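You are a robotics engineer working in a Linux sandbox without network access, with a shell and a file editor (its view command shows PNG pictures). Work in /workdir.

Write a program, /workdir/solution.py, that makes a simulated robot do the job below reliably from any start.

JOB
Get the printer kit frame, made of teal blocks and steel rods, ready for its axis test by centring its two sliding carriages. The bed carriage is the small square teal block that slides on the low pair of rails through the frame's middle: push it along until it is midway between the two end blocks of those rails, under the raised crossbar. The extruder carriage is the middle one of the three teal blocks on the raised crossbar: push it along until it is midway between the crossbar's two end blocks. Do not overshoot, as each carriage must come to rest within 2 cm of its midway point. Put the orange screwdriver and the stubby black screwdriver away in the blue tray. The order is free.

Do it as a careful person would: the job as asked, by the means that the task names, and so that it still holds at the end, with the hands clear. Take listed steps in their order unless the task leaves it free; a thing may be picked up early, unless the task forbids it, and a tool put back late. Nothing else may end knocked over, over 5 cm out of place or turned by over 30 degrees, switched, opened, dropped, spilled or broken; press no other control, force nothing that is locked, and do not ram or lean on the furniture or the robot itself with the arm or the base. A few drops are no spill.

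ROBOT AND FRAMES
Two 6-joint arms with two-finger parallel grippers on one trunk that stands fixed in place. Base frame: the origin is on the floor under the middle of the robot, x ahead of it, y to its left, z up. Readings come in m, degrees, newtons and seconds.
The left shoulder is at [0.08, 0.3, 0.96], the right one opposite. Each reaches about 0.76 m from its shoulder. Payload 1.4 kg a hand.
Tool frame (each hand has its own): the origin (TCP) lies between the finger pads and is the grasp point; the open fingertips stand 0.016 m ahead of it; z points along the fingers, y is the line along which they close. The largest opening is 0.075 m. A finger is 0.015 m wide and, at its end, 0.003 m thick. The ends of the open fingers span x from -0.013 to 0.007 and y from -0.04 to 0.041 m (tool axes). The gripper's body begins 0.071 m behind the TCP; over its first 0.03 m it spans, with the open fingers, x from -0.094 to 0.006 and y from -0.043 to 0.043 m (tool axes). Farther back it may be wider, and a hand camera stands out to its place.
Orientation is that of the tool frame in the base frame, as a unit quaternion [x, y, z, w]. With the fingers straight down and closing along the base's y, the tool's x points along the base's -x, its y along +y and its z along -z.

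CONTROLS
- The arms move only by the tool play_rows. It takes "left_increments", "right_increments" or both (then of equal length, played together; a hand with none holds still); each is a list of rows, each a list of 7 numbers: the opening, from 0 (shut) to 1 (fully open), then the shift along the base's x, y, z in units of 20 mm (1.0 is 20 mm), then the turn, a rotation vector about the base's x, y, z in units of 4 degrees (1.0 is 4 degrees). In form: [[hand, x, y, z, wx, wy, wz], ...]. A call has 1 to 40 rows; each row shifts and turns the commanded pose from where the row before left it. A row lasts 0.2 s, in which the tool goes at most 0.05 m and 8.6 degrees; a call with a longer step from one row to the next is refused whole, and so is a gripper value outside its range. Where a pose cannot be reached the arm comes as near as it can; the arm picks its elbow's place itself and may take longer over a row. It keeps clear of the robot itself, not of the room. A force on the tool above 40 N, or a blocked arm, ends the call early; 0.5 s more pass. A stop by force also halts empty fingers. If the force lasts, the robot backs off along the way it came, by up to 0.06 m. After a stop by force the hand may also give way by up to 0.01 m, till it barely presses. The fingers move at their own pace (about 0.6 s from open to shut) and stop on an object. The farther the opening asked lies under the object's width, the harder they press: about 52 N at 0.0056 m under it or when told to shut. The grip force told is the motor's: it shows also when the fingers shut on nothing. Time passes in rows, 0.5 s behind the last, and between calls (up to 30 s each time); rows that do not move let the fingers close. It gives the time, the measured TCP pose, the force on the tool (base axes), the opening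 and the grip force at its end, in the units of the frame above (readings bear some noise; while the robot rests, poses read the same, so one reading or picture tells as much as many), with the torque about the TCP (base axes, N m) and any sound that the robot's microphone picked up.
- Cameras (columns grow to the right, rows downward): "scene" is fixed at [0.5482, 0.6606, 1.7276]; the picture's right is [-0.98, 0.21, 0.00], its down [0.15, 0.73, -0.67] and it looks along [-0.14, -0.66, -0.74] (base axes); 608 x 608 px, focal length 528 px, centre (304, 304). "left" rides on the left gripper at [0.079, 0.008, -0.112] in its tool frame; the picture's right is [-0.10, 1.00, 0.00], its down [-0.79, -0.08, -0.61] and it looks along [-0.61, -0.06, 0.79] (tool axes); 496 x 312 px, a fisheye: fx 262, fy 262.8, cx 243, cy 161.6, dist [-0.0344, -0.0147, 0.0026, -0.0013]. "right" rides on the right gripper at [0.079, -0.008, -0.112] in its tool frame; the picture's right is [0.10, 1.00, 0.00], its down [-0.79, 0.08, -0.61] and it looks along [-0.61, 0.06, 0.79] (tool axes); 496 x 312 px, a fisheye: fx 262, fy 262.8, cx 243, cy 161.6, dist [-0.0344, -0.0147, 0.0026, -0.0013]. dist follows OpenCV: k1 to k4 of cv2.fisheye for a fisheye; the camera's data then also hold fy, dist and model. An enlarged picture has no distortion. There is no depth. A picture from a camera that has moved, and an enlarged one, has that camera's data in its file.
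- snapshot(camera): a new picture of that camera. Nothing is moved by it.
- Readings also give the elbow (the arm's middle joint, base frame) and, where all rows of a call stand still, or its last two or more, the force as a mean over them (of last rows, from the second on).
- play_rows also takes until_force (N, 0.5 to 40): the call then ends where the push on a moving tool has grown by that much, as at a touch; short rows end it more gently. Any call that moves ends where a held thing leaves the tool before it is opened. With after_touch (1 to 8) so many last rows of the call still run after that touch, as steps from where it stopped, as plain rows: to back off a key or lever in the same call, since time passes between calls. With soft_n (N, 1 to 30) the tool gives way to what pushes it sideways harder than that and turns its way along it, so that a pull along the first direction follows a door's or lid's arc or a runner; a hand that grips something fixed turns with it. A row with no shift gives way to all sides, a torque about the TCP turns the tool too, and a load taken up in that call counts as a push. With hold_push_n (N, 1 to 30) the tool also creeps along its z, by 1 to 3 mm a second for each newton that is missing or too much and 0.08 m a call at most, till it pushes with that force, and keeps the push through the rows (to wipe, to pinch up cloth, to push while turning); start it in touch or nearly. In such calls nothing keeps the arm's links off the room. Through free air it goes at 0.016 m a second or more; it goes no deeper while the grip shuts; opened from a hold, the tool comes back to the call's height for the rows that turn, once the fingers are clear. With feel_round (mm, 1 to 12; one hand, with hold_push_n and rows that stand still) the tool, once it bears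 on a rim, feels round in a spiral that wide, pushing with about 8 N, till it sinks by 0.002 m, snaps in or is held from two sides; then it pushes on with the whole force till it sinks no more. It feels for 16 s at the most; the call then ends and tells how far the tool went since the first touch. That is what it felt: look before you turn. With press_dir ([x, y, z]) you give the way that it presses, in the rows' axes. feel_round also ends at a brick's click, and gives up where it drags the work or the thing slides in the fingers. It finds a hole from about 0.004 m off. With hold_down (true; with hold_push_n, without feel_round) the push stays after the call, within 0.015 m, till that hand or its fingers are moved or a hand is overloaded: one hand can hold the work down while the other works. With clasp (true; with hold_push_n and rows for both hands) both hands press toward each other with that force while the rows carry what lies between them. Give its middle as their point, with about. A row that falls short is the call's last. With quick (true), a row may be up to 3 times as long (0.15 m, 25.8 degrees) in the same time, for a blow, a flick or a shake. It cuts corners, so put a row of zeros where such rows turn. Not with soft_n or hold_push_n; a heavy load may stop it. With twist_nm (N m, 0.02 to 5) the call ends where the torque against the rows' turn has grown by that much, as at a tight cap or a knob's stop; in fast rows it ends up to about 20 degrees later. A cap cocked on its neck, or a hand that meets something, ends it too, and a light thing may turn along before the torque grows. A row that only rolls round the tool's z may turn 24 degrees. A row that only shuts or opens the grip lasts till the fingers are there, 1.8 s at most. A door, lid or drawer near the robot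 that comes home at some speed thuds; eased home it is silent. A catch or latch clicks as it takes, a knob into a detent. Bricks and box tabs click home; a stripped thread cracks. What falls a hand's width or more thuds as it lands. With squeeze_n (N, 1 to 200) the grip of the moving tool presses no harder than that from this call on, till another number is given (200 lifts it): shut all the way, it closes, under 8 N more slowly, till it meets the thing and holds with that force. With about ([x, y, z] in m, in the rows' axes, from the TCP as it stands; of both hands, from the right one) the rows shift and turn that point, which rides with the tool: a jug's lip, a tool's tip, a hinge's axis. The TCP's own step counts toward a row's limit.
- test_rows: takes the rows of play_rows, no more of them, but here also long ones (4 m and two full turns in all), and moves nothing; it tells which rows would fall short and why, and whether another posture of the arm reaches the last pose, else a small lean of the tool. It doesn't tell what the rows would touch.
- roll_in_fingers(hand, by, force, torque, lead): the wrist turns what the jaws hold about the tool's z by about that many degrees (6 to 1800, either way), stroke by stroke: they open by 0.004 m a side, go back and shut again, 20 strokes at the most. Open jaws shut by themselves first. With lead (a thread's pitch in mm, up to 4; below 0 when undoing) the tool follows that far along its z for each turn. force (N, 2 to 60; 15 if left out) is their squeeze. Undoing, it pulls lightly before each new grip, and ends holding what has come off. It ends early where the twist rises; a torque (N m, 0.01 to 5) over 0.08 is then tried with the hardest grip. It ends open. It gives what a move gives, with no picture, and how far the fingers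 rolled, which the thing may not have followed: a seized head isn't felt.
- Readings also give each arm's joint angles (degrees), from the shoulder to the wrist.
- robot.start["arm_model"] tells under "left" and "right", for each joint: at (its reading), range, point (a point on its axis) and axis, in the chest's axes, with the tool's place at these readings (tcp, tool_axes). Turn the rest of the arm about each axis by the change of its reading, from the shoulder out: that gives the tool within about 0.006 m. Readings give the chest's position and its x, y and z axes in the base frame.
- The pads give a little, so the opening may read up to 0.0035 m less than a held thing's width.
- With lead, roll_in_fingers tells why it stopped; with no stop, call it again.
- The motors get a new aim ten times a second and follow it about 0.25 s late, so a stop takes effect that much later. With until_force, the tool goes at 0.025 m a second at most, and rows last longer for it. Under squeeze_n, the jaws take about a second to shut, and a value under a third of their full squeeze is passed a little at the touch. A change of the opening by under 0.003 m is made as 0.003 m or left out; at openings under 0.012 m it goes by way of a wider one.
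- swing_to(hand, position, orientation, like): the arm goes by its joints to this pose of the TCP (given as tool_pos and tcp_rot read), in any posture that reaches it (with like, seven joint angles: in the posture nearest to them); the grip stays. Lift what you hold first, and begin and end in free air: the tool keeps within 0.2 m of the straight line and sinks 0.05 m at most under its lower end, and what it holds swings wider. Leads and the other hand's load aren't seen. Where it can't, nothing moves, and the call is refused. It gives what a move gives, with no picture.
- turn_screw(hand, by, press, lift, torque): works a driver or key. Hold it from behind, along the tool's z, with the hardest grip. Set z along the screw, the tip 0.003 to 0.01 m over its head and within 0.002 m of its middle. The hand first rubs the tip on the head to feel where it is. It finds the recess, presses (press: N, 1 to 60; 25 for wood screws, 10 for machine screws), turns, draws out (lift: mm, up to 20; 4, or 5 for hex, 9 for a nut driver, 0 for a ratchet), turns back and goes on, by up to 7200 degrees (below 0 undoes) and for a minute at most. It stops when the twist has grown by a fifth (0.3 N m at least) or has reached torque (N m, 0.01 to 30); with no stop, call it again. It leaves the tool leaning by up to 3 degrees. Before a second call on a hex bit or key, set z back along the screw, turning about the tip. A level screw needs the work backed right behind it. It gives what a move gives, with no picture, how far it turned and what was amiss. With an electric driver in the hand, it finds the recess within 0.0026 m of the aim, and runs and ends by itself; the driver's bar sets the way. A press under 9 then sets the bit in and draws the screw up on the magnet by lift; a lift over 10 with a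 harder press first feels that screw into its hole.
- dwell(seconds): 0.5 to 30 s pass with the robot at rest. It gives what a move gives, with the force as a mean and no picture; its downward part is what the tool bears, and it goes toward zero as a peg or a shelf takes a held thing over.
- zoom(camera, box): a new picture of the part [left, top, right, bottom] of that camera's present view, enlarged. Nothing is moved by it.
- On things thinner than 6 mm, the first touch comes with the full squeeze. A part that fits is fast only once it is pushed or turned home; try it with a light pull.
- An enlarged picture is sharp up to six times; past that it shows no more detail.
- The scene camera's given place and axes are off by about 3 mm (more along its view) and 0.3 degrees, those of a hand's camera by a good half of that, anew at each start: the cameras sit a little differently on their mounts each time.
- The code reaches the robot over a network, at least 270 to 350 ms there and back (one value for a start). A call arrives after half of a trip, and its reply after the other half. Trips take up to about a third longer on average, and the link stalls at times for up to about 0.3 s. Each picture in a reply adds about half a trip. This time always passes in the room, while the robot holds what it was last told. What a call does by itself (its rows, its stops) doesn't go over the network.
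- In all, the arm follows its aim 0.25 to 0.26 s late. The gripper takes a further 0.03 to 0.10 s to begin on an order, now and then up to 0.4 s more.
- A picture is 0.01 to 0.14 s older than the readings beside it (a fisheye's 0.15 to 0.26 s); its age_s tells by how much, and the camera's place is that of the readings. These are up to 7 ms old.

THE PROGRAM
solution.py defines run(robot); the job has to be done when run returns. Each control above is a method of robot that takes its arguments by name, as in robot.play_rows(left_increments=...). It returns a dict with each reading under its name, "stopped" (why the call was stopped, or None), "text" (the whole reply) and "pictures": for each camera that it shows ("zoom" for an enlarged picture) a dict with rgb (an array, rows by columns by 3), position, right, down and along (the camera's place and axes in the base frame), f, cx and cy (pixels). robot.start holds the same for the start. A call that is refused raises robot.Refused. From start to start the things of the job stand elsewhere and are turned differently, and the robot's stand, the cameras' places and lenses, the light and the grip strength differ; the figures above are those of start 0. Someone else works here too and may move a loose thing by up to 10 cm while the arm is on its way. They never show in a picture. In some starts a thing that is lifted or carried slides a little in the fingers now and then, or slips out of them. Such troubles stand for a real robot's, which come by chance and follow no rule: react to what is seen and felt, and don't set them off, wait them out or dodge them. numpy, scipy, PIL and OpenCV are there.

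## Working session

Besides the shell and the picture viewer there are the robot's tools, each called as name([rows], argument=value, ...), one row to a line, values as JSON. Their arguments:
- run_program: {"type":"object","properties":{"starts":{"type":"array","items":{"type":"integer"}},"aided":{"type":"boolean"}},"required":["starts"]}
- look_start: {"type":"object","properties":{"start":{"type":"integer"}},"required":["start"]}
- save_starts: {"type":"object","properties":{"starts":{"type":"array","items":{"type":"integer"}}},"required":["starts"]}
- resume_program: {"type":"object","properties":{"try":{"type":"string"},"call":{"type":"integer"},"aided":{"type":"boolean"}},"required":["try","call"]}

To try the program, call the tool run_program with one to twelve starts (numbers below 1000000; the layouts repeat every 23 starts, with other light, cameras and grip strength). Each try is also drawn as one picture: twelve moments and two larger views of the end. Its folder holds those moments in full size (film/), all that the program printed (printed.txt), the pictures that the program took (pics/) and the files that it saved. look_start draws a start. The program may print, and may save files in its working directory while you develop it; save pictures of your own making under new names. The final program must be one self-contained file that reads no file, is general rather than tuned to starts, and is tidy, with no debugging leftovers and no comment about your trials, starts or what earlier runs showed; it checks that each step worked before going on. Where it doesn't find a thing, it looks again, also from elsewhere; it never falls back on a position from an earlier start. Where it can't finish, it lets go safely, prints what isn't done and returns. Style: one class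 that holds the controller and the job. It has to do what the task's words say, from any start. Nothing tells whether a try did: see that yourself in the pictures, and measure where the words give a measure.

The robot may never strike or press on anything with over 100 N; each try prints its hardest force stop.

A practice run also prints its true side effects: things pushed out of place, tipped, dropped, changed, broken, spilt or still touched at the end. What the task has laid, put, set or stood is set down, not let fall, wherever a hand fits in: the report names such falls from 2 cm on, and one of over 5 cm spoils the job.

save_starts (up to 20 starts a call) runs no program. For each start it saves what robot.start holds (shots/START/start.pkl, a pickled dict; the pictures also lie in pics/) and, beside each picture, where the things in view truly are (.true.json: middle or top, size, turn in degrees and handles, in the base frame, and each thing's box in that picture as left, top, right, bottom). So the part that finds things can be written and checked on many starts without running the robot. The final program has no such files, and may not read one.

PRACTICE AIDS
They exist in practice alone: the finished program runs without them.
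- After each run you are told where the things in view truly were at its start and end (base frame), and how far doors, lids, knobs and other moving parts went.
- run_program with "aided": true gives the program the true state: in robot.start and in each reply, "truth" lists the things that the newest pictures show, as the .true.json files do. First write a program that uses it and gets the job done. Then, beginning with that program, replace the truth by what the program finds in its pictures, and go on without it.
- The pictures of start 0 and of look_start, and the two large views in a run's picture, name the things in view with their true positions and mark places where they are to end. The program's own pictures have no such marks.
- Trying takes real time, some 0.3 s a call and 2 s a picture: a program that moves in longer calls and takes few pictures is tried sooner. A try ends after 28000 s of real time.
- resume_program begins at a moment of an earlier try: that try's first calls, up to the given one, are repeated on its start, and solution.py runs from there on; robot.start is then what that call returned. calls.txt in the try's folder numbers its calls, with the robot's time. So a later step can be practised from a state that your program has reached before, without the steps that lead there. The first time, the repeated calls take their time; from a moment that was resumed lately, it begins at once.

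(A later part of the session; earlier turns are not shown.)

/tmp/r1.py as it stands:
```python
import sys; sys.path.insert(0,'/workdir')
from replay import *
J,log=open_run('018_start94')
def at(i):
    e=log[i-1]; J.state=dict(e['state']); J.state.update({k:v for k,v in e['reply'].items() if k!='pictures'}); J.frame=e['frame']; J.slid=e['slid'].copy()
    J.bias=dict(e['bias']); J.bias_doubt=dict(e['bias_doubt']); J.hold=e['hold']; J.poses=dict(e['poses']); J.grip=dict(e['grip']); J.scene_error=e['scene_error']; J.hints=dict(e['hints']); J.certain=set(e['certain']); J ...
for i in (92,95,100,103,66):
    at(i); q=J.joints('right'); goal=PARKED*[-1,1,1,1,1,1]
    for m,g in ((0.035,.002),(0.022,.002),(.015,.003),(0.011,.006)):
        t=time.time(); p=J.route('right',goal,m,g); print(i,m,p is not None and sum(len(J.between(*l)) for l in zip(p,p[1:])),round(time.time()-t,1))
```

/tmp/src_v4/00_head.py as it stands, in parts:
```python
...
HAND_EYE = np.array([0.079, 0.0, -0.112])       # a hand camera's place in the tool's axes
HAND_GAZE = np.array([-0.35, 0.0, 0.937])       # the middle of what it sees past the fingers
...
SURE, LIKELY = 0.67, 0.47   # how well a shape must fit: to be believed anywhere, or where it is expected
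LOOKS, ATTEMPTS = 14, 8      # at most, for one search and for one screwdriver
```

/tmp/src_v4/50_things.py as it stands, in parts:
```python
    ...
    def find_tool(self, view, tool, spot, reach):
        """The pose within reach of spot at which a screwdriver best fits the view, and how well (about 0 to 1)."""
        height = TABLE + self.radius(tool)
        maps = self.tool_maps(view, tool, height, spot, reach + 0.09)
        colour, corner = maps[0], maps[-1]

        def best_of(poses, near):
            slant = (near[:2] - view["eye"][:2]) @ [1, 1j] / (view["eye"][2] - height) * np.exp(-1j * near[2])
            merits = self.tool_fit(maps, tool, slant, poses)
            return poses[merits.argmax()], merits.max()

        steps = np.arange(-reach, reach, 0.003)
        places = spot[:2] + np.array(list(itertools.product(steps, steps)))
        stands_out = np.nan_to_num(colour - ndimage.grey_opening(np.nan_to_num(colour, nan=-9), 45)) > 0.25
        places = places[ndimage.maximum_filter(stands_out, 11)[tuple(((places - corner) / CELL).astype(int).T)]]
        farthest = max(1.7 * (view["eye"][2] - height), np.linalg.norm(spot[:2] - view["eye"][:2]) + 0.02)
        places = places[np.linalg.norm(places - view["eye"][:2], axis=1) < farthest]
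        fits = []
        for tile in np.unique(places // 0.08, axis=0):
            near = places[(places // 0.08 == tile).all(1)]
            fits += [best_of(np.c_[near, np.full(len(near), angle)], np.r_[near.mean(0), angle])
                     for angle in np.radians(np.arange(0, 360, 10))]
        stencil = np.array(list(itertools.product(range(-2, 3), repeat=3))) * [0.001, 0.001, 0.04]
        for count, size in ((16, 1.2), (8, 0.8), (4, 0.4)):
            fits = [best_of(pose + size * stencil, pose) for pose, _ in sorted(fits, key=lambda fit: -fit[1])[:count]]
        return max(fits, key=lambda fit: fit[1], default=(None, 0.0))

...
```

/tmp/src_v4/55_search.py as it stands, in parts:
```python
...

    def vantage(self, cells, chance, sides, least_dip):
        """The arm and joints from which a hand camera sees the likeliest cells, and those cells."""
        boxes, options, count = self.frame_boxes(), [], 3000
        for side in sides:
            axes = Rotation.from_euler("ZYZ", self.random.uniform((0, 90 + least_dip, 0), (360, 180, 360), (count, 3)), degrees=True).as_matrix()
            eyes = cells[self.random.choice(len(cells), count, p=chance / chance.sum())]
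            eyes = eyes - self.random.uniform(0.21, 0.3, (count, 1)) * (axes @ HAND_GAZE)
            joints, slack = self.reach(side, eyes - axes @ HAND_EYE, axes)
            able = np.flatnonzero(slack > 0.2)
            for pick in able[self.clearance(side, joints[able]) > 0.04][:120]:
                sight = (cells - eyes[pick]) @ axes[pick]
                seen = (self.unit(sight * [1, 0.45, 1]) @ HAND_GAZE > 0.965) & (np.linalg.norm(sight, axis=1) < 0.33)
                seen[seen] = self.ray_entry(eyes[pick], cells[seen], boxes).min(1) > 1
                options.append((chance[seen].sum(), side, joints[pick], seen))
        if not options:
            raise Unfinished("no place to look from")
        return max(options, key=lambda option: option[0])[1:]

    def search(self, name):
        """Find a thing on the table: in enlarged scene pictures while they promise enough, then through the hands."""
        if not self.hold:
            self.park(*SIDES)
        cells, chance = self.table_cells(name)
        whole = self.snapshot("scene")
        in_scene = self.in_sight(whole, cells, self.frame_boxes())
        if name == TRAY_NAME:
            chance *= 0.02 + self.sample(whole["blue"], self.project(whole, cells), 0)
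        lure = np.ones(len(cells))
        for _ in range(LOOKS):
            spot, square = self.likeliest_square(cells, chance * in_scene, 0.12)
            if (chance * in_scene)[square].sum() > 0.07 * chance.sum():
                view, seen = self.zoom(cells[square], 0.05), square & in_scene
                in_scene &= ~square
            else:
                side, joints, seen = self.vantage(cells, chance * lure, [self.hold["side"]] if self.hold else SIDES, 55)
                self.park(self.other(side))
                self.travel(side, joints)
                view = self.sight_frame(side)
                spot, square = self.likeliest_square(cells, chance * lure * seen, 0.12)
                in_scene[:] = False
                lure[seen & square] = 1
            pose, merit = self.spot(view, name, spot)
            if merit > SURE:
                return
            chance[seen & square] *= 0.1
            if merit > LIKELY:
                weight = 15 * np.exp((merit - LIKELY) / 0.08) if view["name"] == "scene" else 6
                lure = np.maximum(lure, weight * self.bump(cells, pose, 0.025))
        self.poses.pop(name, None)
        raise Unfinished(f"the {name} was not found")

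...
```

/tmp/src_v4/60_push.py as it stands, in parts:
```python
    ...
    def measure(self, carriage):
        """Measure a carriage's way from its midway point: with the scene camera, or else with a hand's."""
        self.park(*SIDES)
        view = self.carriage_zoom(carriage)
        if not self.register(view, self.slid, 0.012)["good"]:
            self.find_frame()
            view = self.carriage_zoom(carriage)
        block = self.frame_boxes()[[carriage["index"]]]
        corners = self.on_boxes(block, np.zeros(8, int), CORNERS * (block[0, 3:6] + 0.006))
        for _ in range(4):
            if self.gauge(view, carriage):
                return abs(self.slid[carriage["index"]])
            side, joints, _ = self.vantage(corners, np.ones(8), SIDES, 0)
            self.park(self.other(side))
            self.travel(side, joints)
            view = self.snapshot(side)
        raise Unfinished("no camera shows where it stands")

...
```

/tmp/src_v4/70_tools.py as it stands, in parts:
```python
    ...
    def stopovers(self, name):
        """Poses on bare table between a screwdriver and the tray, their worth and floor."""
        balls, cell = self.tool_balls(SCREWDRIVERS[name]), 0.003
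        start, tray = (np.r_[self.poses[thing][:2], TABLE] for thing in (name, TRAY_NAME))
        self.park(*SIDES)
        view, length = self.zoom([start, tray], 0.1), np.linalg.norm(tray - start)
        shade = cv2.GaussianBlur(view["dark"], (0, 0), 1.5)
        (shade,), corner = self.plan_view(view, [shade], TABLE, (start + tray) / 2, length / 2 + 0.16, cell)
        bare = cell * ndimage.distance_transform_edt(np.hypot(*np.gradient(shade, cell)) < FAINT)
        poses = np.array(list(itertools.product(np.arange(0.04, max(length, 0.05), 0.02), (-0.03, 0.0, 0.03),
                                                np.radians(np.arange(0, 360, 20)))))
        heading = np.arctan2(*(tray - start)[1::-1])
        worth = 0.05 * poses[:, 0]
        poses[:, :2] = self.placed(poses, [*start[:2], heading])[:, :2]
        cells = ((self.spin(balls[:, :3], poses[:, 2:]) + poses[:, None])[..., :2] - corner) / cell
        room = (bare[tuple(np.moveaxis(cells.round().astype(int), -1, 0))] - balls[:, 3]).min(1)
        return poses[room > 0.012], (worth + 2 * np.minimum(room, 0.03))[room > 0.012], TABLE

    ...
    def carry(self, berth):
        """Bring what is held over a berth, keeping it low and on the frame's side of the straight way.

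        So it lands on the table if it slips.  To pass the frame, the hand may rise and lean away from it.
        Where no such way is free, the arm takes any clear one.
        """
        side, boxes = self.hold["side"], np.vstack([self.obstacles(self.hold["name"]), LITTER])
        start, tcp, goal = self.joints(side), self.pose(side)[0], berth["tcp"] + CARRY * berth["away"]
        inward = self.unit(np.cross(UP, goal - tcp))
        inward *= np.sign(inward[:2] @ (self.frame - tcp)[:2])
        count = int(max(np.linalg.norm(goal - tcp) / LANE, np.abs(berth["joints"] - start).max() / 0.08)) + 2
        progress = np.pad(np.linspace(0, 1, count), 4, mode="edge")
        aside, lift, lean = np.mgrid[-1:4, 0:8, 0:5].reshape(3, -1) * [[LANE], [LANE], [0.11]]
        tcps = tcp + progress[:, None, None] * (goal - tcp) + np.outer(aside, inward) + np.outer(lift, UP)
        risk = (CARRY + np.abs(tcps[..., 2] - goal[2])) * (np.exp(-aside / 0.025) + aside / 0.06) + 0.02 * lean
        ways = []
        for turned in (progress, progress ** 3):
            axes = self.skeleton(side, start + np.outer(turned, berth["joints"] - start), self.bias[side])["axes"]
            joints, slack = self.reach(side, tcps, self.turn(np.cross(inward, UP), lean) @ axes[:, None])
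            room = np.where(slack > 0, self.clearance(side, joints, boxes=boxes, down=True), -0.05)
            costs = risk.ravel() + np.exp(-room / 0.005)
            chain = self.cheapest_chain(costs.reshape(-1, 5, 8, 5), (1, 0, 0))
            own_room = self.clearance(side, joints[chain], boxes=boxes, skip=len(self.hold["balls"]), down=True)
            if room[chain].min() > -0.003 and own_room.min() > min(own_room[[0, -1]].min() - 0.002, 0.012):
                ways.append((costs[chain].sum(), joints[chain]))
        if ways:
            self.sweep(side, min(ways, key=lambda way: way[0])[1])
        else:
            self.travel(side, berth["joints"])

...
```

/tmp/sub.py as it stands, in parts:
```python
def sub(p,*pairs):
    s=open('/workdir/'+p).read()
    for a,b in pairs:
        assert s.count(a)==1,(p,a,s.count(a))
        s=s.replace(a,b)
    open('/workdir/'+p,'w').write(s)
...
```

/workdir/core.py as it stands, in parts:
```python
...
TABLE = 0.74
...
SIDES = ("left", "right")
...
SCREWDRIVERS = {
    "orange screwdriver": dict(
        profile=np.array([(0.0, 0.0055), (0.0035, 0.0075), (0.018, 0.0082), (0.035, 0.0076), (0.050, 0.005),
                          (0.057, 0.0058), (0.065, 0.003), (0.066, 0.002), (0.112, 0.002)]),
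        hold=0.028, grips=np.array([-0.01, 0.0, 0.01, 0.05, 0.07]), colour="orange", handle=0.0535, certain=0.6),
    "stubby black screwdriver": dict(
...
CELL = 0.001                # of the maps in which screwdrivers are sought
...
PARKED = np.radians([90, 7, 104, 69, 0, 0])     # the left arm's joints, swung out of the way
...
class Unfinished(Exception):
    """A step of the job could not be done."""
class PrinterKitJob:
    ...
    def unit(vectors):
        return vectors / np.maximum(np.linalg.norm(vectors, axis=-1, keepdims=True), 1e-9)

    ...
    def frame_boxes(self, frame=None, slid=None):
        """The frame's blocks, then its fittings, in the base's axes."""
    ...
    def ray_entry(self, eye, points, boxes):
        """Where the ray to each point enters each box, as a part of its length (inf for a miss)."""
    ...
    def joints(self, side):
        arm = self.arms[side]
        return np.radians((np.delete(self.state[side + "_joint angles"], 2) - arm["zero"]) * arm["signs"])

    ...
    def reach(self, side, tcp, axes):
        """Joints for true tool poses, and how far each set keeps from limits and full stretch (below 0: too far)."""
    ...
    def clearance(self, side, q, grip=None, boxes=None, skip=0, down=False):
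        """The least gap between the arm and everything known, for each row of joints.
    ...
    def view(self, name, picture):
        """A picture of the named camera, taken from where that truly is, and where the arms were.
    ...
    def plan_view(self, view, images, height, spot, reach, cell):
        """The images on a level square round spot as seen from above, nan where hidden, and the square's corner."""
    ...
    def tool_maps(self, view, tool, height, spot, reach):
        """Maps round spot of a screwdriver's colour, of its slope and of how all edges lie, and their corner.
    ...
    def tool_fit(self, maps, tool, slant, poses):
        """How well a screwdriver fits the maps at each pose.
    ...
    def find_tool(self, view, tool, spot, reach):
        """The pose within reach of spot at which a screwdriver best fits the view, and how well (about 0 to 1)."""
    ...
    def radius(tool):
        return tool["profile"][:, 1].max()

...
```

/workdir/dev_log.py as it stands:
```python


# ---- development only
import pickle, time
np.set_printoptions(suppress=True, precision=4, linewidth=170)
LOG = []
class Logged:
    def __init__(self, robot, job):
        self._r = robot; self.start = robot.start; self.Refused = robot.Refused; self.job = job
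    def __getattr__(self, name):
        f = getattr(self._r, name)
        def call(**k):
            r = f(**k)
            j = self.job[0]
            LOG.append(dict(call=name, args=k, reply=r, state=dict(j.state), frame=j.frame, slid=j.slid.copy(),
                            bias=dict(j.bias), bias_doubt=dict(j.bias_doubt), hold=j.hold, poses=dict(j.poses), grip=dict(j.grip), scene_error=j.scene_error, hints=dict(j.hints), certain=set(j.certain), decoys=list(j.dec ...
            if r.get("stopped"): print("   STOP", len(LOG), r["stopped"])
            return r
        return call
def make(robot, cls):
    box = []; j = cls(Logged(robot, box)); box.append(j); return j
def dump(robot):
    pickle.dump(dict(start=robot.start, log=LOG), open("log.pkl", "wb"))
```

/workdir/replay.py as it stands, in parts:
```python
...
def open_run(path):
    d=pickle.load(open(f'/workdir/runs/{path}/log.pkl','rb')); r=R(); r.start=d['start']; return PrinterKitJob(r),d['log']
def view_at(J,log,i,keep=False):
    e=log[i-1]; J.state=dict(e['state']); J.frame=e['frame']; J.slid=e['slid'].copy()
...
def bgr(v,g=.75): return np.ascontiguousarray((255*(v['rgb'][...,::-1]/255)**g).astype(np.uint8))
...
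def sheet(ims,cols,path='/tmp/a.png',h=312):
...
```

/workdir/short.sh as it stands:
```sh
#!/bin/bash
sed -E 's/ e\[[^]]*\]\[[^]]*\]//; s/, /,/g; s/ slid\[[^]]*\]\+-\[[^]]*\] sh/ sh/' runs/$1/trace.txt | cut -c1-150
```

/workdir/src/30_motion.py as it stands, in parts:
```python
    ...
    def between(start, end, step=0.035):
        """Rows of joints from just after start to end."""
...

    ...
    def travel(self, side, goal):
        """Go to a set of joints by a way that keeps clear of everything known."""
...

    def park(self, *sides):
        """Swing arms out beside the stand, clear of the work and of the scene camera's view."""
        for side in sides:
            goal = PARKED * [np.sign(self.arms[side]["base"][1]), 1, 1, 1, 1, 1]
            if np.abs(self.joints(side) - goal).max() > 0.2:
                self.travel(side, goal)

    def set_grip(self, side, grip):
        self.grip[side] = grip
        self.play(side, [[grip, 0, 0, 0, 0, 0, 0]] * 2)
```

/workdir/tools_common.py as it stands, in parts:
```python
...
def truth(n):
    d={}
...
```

View /tmp/a.png

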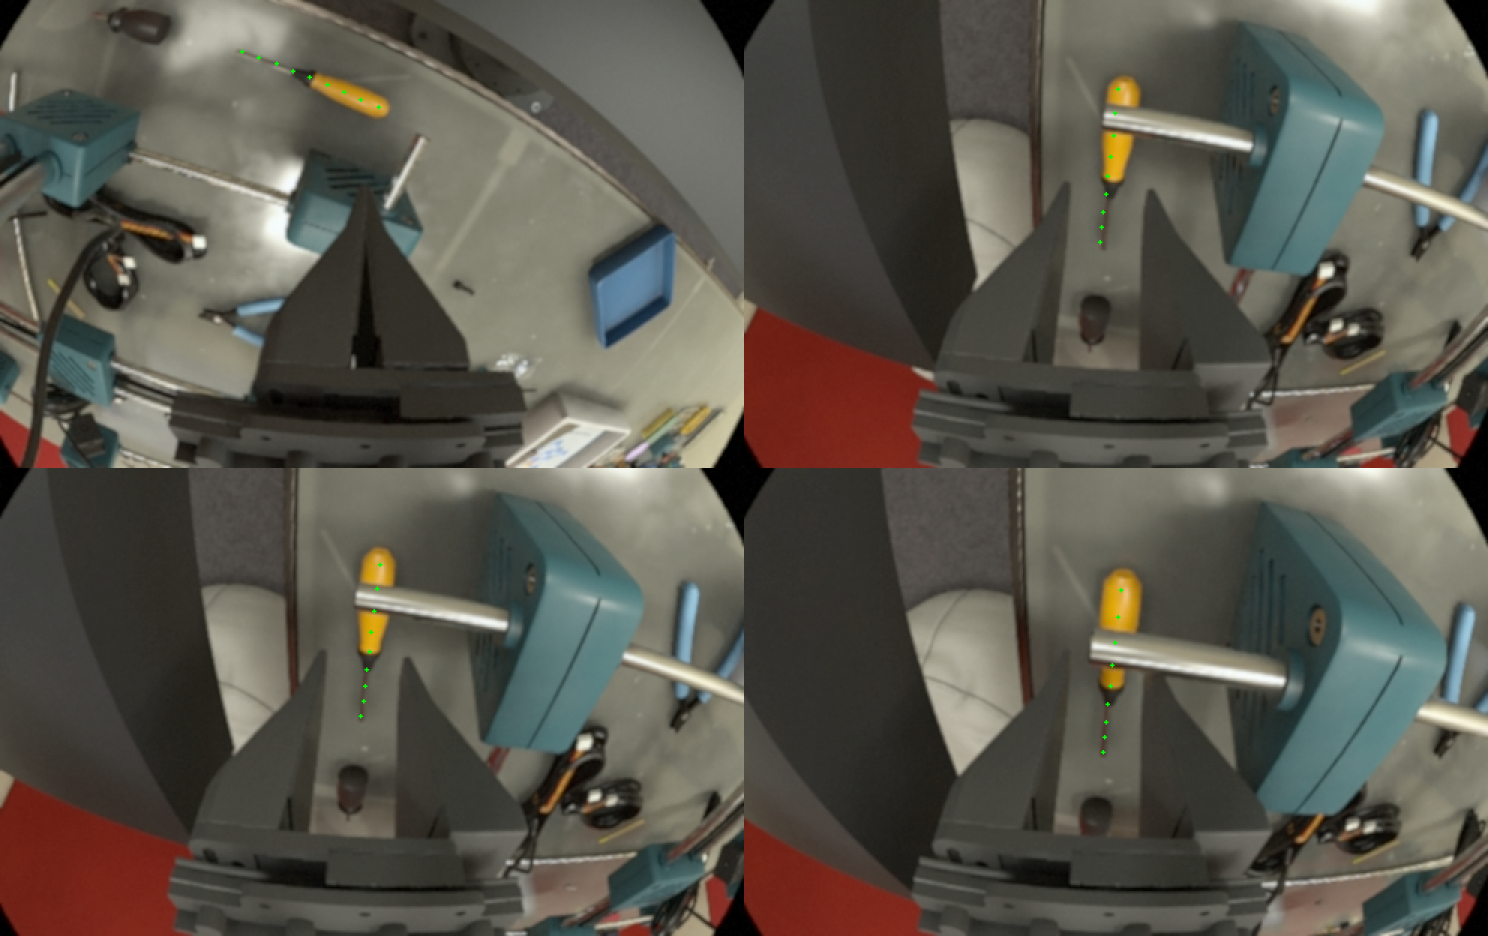

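```bash
cd /workdir; export OMP_NUM_THREADS=1; cat > /tmp/r5.py <<'E'
exec(open('/tmp/r1.py').read().split('for i in (92')[0])
ims=[]; tool=SCREWDRIVERS['orange screwdriver']
for i in (70,92,100,105):
    v=view_at(J,log,i); f=log[i-1]['finds'][0]; v.update(f[5])
    spot=np.array([.234,-.357,np.radians(270)]); maps=J.tool_maps(v,tool,TABLE+J.radius(tool),spot,0.08)
    c=maps[0]; (r,g,b),_=J.plan_view(v,[v['rgb'][...,k].astype(float) for k in range(3)],TABLE+J.radius(tool),spot,0.08,CELL)
    im=np.nan_to_num(np.dstack([b,g,r]),nan=0).astype(np.uint8); im[np.isnan(r)]=(255,0,255)
    h=np.nan_to_num(np.abs(maps[2]),nan=0)*255; h=np.dstack([h]*3).astype(np.uint8); h[np.isnan(maps[2])]=(255,0,255)
    ims+= [np.vstack([im,h])]; print(i,f[3],f[4])
    slant=(spot[:2]-v['eye'][:2])@[1,1j]/(v['eye'][2]-TABLE-.008)*np.exp(-1j*spot[2]); print(slant,J.tool_fit(maps,tool,slant,spot+np.outer(np.arange(-.015,.016,.003),[0,1,0])))
sheet(ims,4,h=800)
E
python3 /tmp/r5.py
```

```text
70 [ 0.234 -0.361  4.728] 0.5869645611699748
(0.5647104275991321-0.030653153184057855j) [0.412 0.426 0.463 0.541 0.56  0.556 0.412 0.282 0.203 0.162 0.127]
92 [ 0.234 -0.369  4.712] 0.42923687149692374
(0.5950951583677824-0.0375441939833056j) [0.445 0.459 0.399 0.519 0.6   0.618 0.501 0.361 0.355 0.302 0.294]
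100 [ 0.233 -0.37   4.712] 0.4478155935577138
(0.5845640508051451-0.023141118462659226j) [0.45  0.43  0.473 0.508 0.59  0.619 0.537 0.365 0.258 0.237 0.195]
105 [ 0.234 -0.352  4.696] 0.4774181745844378
(0.6133062283150041-0.03794030184745781j) [0.384 0.399 0.374 0.507 0.62  0.624 0.536 0.388 0.368 0.322 0.313]
```

View /tmp/a.png

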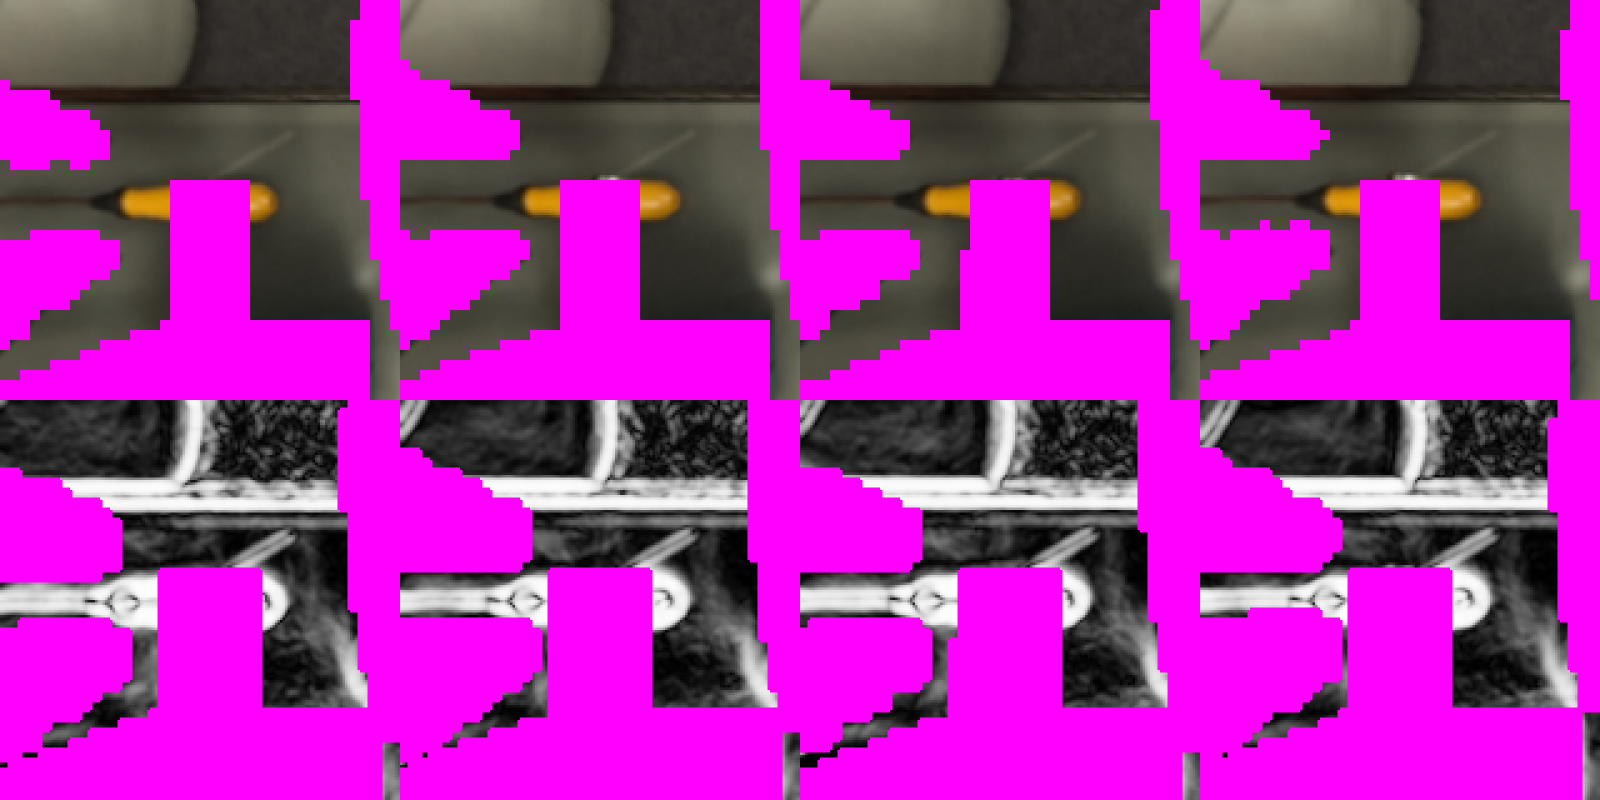

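```bash
cd /workdir; export OMP_NUM_THREADS=1; cat > /tmp/e2.py <<'E'
import sys; sys.path.insert(0,'/tmp')
from sub import *
sub('src/50_things.py',('''        places = places[ndimage.maximum_filter(stands_out, 11)[tuple(((places - corner) / CELL).astype(int).T)]]
''','''        possible = np.where(np.isnan(colour), *[ndimage.maximum_filter(stands_out, size) for size in (31, 11)])
        places = places[possible[tuple(((places - corner) / CELL).astype(int).T)]]
'''))
sub('src/70_tools.py',("own_room.min() > min(own_room[[0, -1]].min() - 0.002, 0.012)","own_room.min() > min(own_room[[0, -1]].min() - 0.005, 0.008)"))
between('src/30_motion.py','    def park(','    def set_grip','''    def park(self, *sides):
        """Swing arms out beside the stand, clear of the work and the scene camera's view; whether all got there."""
        parked = True
        for side in sides:
            goal = PARKED * [np.sign(self.arms[side]["base"][1]), 1, 1, 1, 1, 1]
            try:
                if np.abs(self.joints(side) - goal).max() > 0.2:
                    self.travel(side, goal)
            except Unfinished:
                parked = False
        return parked

''')
sub('src/80_job.py',('''        try:
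            self.park(*SIDES)
        except Unfinished as reason:
            undone["clearing the hands"] = reason
''','''        if not self.park(*SIDES):
            undone["clearing the hands"] = "an arm could not be swung aside"
'''))
E
python3 /tmp/e2.py; ./build.sh dev_log.py dev_trace.py; sed -n 1,60p cand.py; sed -n 1,40p ev2.py
```

```text
"""Collect labelled candidates (with their pictures) from all runs."""
from replay import *
import glob
TN = {"stubby black screwdriver": "black stubby screwdriver", "orange screwdriver": "orange screwdriver"}
NAME={'dark':"stubby black screwdriver",'orange':"orange screwdriver"}
def true_pose(n,name):
    t=truth(n)
    tool=SCREWDRIVERS[name]; P=frame_pose(n)
    c=toB(np.array([-.2715,-.0445 if tool['colour']=='dark' else .1045,0]),P); y=P[1]-np.pi/2
    return np.r_[c[:2]-(tool['profile'][-1,0]/2-tool['hold'])*np.array([np.cos(y),np.sin(y)]),y]
def views(run):
    n=int(run.split('start')[1])%23; J,log=open_run(run); gripped={}
    T={k:true_pose(n,k) for k in SCREWDRIVERS}
    tray=np.array(truth(n)['finished parts tray']['centre'])
    for i,e in enumerate(log,1):
        h=e.get('hold')
        if h: gripped.setdefault(h['name'],i)
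        if not e.get('finds') or len(e['finds'][0])<6: continue
        if run=='013_start73' and i>165 or run=='012_start37' and i>20 and False: break
        v=dict(view_at(J,log,i),**e['finds'][0][5])
        yield i,J,v,e,T,tray,gripped
def work(run):
    rows=[]
    for i,J,v,e,T,tray,gripped in views(run):
        for name,tool in SCREWDRIVERS.items():
            spot=np.r_[e['finds'][-1][1][:2],0]; t=T[name]; got=[]
            asked=any(f[0]==tool['colour'] for f in e['finds'])
            if not asked: continue
            for dx,dy in ((-1,-1),(-1,1),(1,-1),(1,1)):
                p,m=J.find_tool(v,tool,spot+.07*np.array([dx,dy,0]),.07)
                if p is None or m<.3 or any(np.hypot(*(p-q)[:2])<.02 for q in got): continue
                got.append(p); d=np.hypot(*(p-t)[:2]); da=np.degrees((p[2]-t[2]+np.pi)%(2*np.pi)-np.pi)
                kind='near' if d<.03 and name not in gripped else 'tray' if np.hypot(*(p[:2]-tray[:2]))<.075 else 'after' if d<.1 and name in gripped else 'far'
                rows.append(dict(run=run,i=i,name=name,p=p,m=m,kind=kind,d=d,da=da,cam=v['name']))
            d=np.r_[t[:2],.75]-v['eye']
            if name not in gripped and np.linalg.norm(d[:2])<1.6*-d[2] and (v['name']=='scene' or np.linalg.norm(d)<.36) and J.in_sight(v,J.placed(np.array([[0,0,.755],[-.015,0,.755],[.025,0,.755]]),t),J.frame_boxes()).sum()>1:
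                p,m=J.find_tool(v,tool,t,.025)
                if p is not None: rows.append(dict(run=run,i=i,name=name,p=p,m=m,kind='true',d=np.hypot(*(p-t)[:2]),da=np.degrees((p[2]-t[2]+np.pi)%(2*np.pi)-np.pi),cam=v['name']))
    return rows
if __name__=='__main__':
    from multiprocessing import Pool
    runs=sorted(p.split('/')[-2] for pat in sys.argv[2:] for p in glob.glob(f'runs/{pat}/log.pkl'))
    with Pool(2) as p: rows=sum(p.map(work,runs,1),[])
    pickle.dump(rows,open(sys.argv[1],'wb')); print(len(rows))
from patches import *
rows=pickle.load(open(sys.argv[1],'rb')); old=[r for r in pickle.load(open('cand1.pkl','rb')) if r['kind']=='moved']
for r in rows:
    if r['kind']=='far' and any(o['run']==r['run'] and o['name']==r['name'] and abs(o['i']-r['i'])<8 and np.hypot(*(o['p']-r['p'])[:2])<.03 for o in old): r['kind']='moved'; r['da']=0
def uniq(rs):
    seen=set(); out=[]
    for r in rs:
        k=(r['run'],r['cam'],*np.round(r['p'][:2]/.02),round(r['m']/.04))
        if k not in seen: seen.add(k); out.append(r)
    return out
ims=[]
for nm in ('black','orange'):
    R=[r for r in rows if nm in r['name']]
    for kind in ('true','tray','far'):
        for lab,f in (('scene',lambda r:r['cam']=='scene'),('far hand',lambda r:r['cam']!='scene' and r['dist']>=.24),('close',lambda r:r['cam']!='scene' and r['dist']<.24)):
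            m=np.array([r['m'] for r in uniq(R) if (r['kind']==kind or kind=='true' and r['kind']=='moved') and f(r) and (kind!='true' or abs(r['da'])<15)])
            if len(m): print(nm,kind,lab,len(m),np.percentile(m,[0,5,25,50,75,95,100]).round(2))
    print('flips',[(r['run'],r['i'],round(r['m'],2),round(r['da'])) for r in uniq(R) if r['kind']=='true' and abs(r['da'])>15 and r['m']>.45])
    N=uniq(sorted([r for r in R if r['kind']=='far'],key=lambda r:-r['m'])); ims+=[tile(r) for r in N[:18 if nm=='black' else 0]]
    P=uniq(sorted([r for r in R if r['kind'] in('true','moved') and r['m']>.35 and r['cam']!='scene'],key=lambda r:r['m'])); ims+=[tile(r) for r in P[:12]]
sheet(ims,6,h=105)
```

```bash
cd /workdir; ./short.sh 018_start103 | sed -n '/PUT_AWAY stubby/,$p' | head -90
```

```text
 91 PUT_AWAY stubby black screwdriver t 172
 91 SEARCH blue tray t 172
 93 travel r [75,-541,957] t 186
 95 tray s [238,232] [231,228,117] 0.93 [0,0,1]
 95 SEARCH stubby black screwdriver t 186
 97 tool s dark [350,140] 0.14 [215,243,343] 0.47
 98 tool s dark [550,320] 0.14 [653,330,309] 0.51
 99 tool s dark [410,-80] 0.14 [445,-130,269] 0.29
100 tool s dark [310,360] 0.14 [204,244,345] 0.51
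101 tool s dark [390,-300] 0.14 [502,-211,226] 0.12
102 tool s dark [170,-80] 0.14 [113,16,204] 0.18
103 travel l [547,371,862] t 205
104 sight l 166/231 d1.2[2,-1,1] sd[1,1,1] sh[-7,-4,-2] tw[-0.9,-0.2,1.3]
104 tool l dark [590,380] 0.14 [649,321,335] 0.53
105 travel l [51,547,943] t 213
106 travel r [573,-240,858] t 220
107 sight r 80/103 d2.3[0,5,-1] sd[1,1,2] sh[-2,-10,-11] tw[0.9,3.8,-3.9]
107 tool r dark [590,-240] 0.14 [532,-142,316] 0.52
108 travel r [509,-216,833] t 226
109 sight r 74/160 d0.4[-7,-1,-1] sd[3,2,2] sh[0,-8,-11] tw[-2.7,2.4,-1.5]
109 tool r dark [550,-140] 0.14 [528,-148,330] 0.63
110 travel r [226,123,914] t 232
111 sight r 0/36 d0.0[0,0,0] sd[5,6,4] sh[6,-20,-10] tw[3.0,2.4,-2.2]
111 tool r dark [190,160] 0.14 [174,202,101] 0.57
112 travel r [426,-30,891] t 240
113 sight r 30/65 d0.2[-1,-1,-1] sd[2,2,3] sh[4,-15,-9] tw[-4.0,-0.2,-3.2]
113 tool r dark [430,0] 0.14 [391,-93,193] 0.46
115 travel r [77,-553,944] t 253
116 travel l [439,225,862] t 259
117 sight l 161/203 d0.5[1,1,1] sd[1,1,1] sh[-4,-5,-1] tw[-1.1,-0.4,1.7]
117 tool l dark [470,200] 0.14 [518,152,160] 0.42
118 travel l [50,547,948] t 267
119 travel r [567,-308,890] t 274
120 sight r 28/36 d0.1[0,0,0] sd[3,2,3] sh[-4,-6,-11] tw[3.5,1.4,-4.4]
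120 tool r dark [590,-400] 0.14 [693,-385,272] 0.37
121 travel r [73,-547,942] t 284
122 travel l [483,392,836] t 291
123 sight l 10/10 d0.2[0,-2,0] sd[2,2,3] sh[-7,-5,0] tw[0.4,-1.1,1.3]
123 tool l dark [510,460] 0.14 [537,410,319] 0.44
123 UNFINISHED the stubby black screwdriver was not found
124 travel l [50,549,946] t 299
125 gauge s 0 True [2,4] -> [2,4] 163/177 d0.0[0,-1,1] sd[2,2,2] slid[2,4]+-[1.2,1.3]
126 gauge s 1 True [2,4] -> [2,4] 129/145 d0.0[0,-1,0] sd[2,2,2] slid[2,4]+-[1.3,1.4]
126 PUT_AWAY orange screwdriver t 299
126 SEARCH blue tray t 299
128 tray s [231,228] [231,228,117] 0.93 [0,0,1]
128 SEARCH orange screwdriver t 299
130 tool s orange [210,237] 0.02 [210,238,346] 0.84
130 PUT_AWAY stubby black screwdriver t 299
130 SEARCH blue tray t 299
132 tray s [231,228] [231,228,117] 0.93 [0,0,1]
132 SEARCH stubby black screwdriver t 299
134 tool s dark [350,140] 0.14 [215,243,343] 0.47
135 tool s dark [550,320] 0.14 [653,330,309] 0.51
136 tool s dark [410,-80] 0.14 [447,-108,296] 0.29
137 tool s dark [310,360] 0.14 [204,244,344] 0.51
138 tool s dark [390,-300] 0.14 [502,-211,226] 0.13
139 tool s dark [170,-80] 0.14 [114,15,209] 0.2
140 travel r [585,-269,884] t 323
141 sight r 73/119 d0.6[-2,-3,0] sd[2,2,2] sh[-2,-11,-10] tw[-2.4,3.4,-3.0]
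141 tool r dark [590,-220] 0.14 [541,-152,131] 0.59
142 travel r [72,-550,950] t 333
143 travel l [603,364,863] t 339
144 sight l 84/108 d0.4[-1,-2,1] sd[1,1,2] sh[-8,-6,0] tw[-0.5,-0.6,1.4]
144 tool l dark [590,400] 0.14 [648,323,332] 0.53
145 travel l [48,545,945] t 350
146 travel r [405,-43,872] t 359
147 sight r 107/154 d0.5[-2,-4,1] sd[1,1,1] sh[-1,-24,-10] tw[0.8,4.3,-4.2]
147 tool r dark [430,-60] 0.14 [528,-143,316] 0.77
147 GRASP stubby black screwdriver right [-0.16  0.31 -0.94] -1.0 [-1,-3,9] 13 0.6 [ 0.16 -0.31  0.94] stopover None cpu 1.3
148 grip r 0.6 45 0.1
149 travel r [518,-161,817] t 368
150 sight r 43/81 d0.3[0,1,2] sd[2,2,2] sh[-6,-13,-7] tw[3.1,2.7,-2.2]
150 tool r dark [528,-143] 0.02 [528,-146,314] 0.87
151   glide r [0,-7,0] off [2,1,0] z 819 F [-1,0,1] 
152   glide r [-2,-1,0] off [-3,0,-6] z 812 F [4,0,1] 
153 sight r 59/67 d1.0[3,6,0] sd[2,1,3] sh[-3,-7,-6] tw[3.7,2.3,-1.4]
153 tool r dark [528,-146] 0.02 [532,-141,312] 0.88
154   glide r [7,10,-23] off [5,-4,10] z 798 F [-2,-1,2] 
155   glide r [-5,4,-10] off [-1,0,1] z 790 F [1,-1,1] 
156 sight r 41/65 d0.2[1,-2,1] sd[2,1,2] sh[-2,-9,-6] tw[3.7,2.1,-1.2]
156 tool r dark [532,-141] 0.02 [532,-140,313] 0.9
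157   glide r [3,12,-23] off [-3,0,-4] z 763 F [-5,-2,2] 
158   glide r [3,0,4] off [0,1,-2] z 765 F [4,0,0] 
159   touch r [3,1,-2] z 763 F [-3,-1,6] 2.9 
160 grip r 0.39 29 0.1
161   touch r [0,0,0] z 760 F [-4,-1,5] 1.8 
162 grip r 0.0 27 56.7
163   glide r [-9,-16,42] off [-8,0,-22] z 779 F [1,0,-3] 
164   glide r [8,0,22] off [-1,-1,-3] z 799 F [4,1,-2] 
```

```bash
cd /workdir; export OMP_NUM_THREADS=1; cat > /tmp/r6.py <<'E'
import sys; sys.path.insert(0,'/workdir')
from replay import *
J,log=open_run('018_start103')
ims=[]; ms=[]; tool=SCREWDRIVERS['stubby black screwdriver']
for i in (107,109,141,147):
    v=view_at(J,log,i); f=log[i-1]['finds'][0]; v.update(f[5]); ims.append(bgr(v))
    spot=np.array([.529,-.143,np.radians(315)]); maps=J.tool_maps(v,tool,TABLE+J.radius(tool),spot,0.08)
    (r,g,b),_=J.plan_view(v,[v['rgb'][...,k].astype(float) for k in range(3)],TABLE+J.radius(tool),spot,0.08,CELL)
    im=(255*(np.nan_to_num(np.dstack([b,g,r]),nan=0)/255)**.6).astype(np.uint8); im[np.isnan(r)]=(255,0,255)
    ims+= [im]; print(i,f[3],f[4],J.find_tool(v,tool,spot,.14),v['eye'])
sheet(ims,4,h=312)
E
python3 /tmp/r6.py
```

```text
107 [ 0.532 -0.142  5.507] 0.5232362373985231 (array([ 0.532, -0.142,  5.507]), np.float64(0.5308770336922262)) [ 0.464 -0.205  0.936]
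109 [ 0.528 -0.148  5.76 ] 0.6259123622849275 (array([ 0.528, -0.148,  5.76 ]), np.float64(0.625912362284928)) [ 0.433 -0.319  0.885]
141 [ 0.541 -0.152  2.283] 0.5940478576493379 (array([ 0.541, -0.152,  2.254]), np.float64(0.5888676277090998)) [ 0.501 -0.335  0.977]
147 [ 0.528 -0.143  5.507] 0.7710793242469103 (array([ 0.529, -0.142,  5.475]), np.float64(0.7681001413727273)) [ 0.301 -0.1    0.949]
```

View /tmp/a.png

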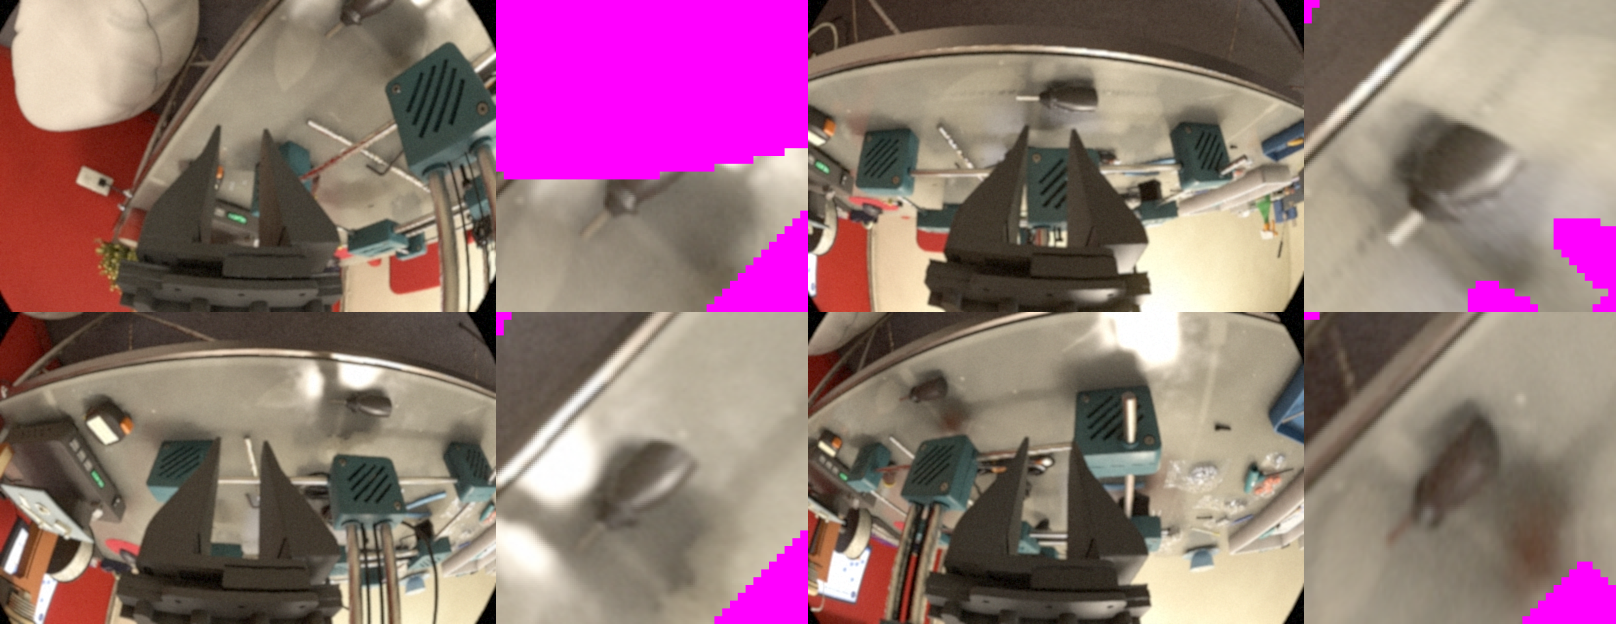

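```bash
cd /workdir; export OMP_NUM_THREADS=1; cat > /tmp/e3.py <<'E'
import sys; sys.path.insert(0,'/tmp')
from sub import *
between('src/55_search.py','    def vantage(','    def search(','''    def vantage(self, cells, chance, sides, least_dip):
        """The arm and joints from which a hand camera sees the likeliest cells, and those cells.

        Only lines of sight that dip by least_dip degrees count.
        """
        boxes, options, count = self.frame_boxes(), [], 3000
        for side in sides:
            turns = self.random.uniform((0, 100 + least_dip, 0), (360, 180, 360), (count, 3))
            axes = Rotation.from_euler("ZYZ", turns, degrees=True).as_matrix()
            eyes = cells[self.random.choice(len(cells), count, p=chance / chance.sum())]
            eyes = eyes - self.random.uniform(0.21, 0.3, (count, 1)) * (axes @ HAND_GAZE)
            joints, slack = self.reach(side, eyes - axes @ HAND_EYE, axes)
            able = np.flatnonzero(slack > 0.2)
            for pick in able[self.clearance(side, joints[able]) > 0.04][:150]:
                rays = cells - eyes[pick]
                seen = self.unit(rays @ axes[pick] * [1, 0.45, 1]) @ HAND_GAZE > 0.965
                seen &= (np.linalg.norm(rays, axis=1) < 0.33) & (self.unit(rays)[:, 2] < -np.sin(np.radians(least_dip)))
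                seen[seen] = self.ray_entry(eyes[pick], cells[seen], boxes).min(1) > 1
                options.append((chance[seen].sum(), side, joints[pick], seen))
        if not options:
            raise Unfinished("no place to look from")
        return max(options, key=lambda option: option[0])[1:]

''')
sub('src/55_search.py',("                side, joints, seen = self.vantage(cells, chance * lure, [self.hold[\"side\"]] if self.hold else SIDES, 55)\n",
"                sides = [self.hold[\"side\"]] if self.hold else SIDES\n                side, joints, seen = self.vantage(cells, chance * lure, sides, 45)\n"),
('''                weight = 15 * np.exp((merit - LIKELY) / 0.08) if view["name"] == "scene" else 6
''','''                weight = (15 if view["name"] == "scene" else 5) * np.exp((merit - LIKELY) / 0.08)
'''))
sub('src/60_push.py',("self.vantage(corners, np.ones(8), SIDES, 0)","self.vantage(corners, np.ones(8), SIDES, -10)"))
sub('src/00_head.py',("LOOKS, ATTEMPTS = 14, 8      # at most","LOOKS, ATTEMPTS = 22, 8     # at most"))
E
python3 /tmp/e3.py; ./build.sh dev_log.py dev_trace.py; python3 - <<'E'
used=[11,12,16,17,21,22,24,25,29,30,32,33,34,37,39,42,43,44,45,69,70,71,73,74,77,78,88,89,94,95,96,98,99,102,103,104,105]
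for L in (0,1,5,14,15,16,17,18,21,22,2): print(L,115+L)
E
```

```text
0 115
1 116
5 120
14 129
15 130
16 131
17 132
18 133
21 136
22 137
2 117
```

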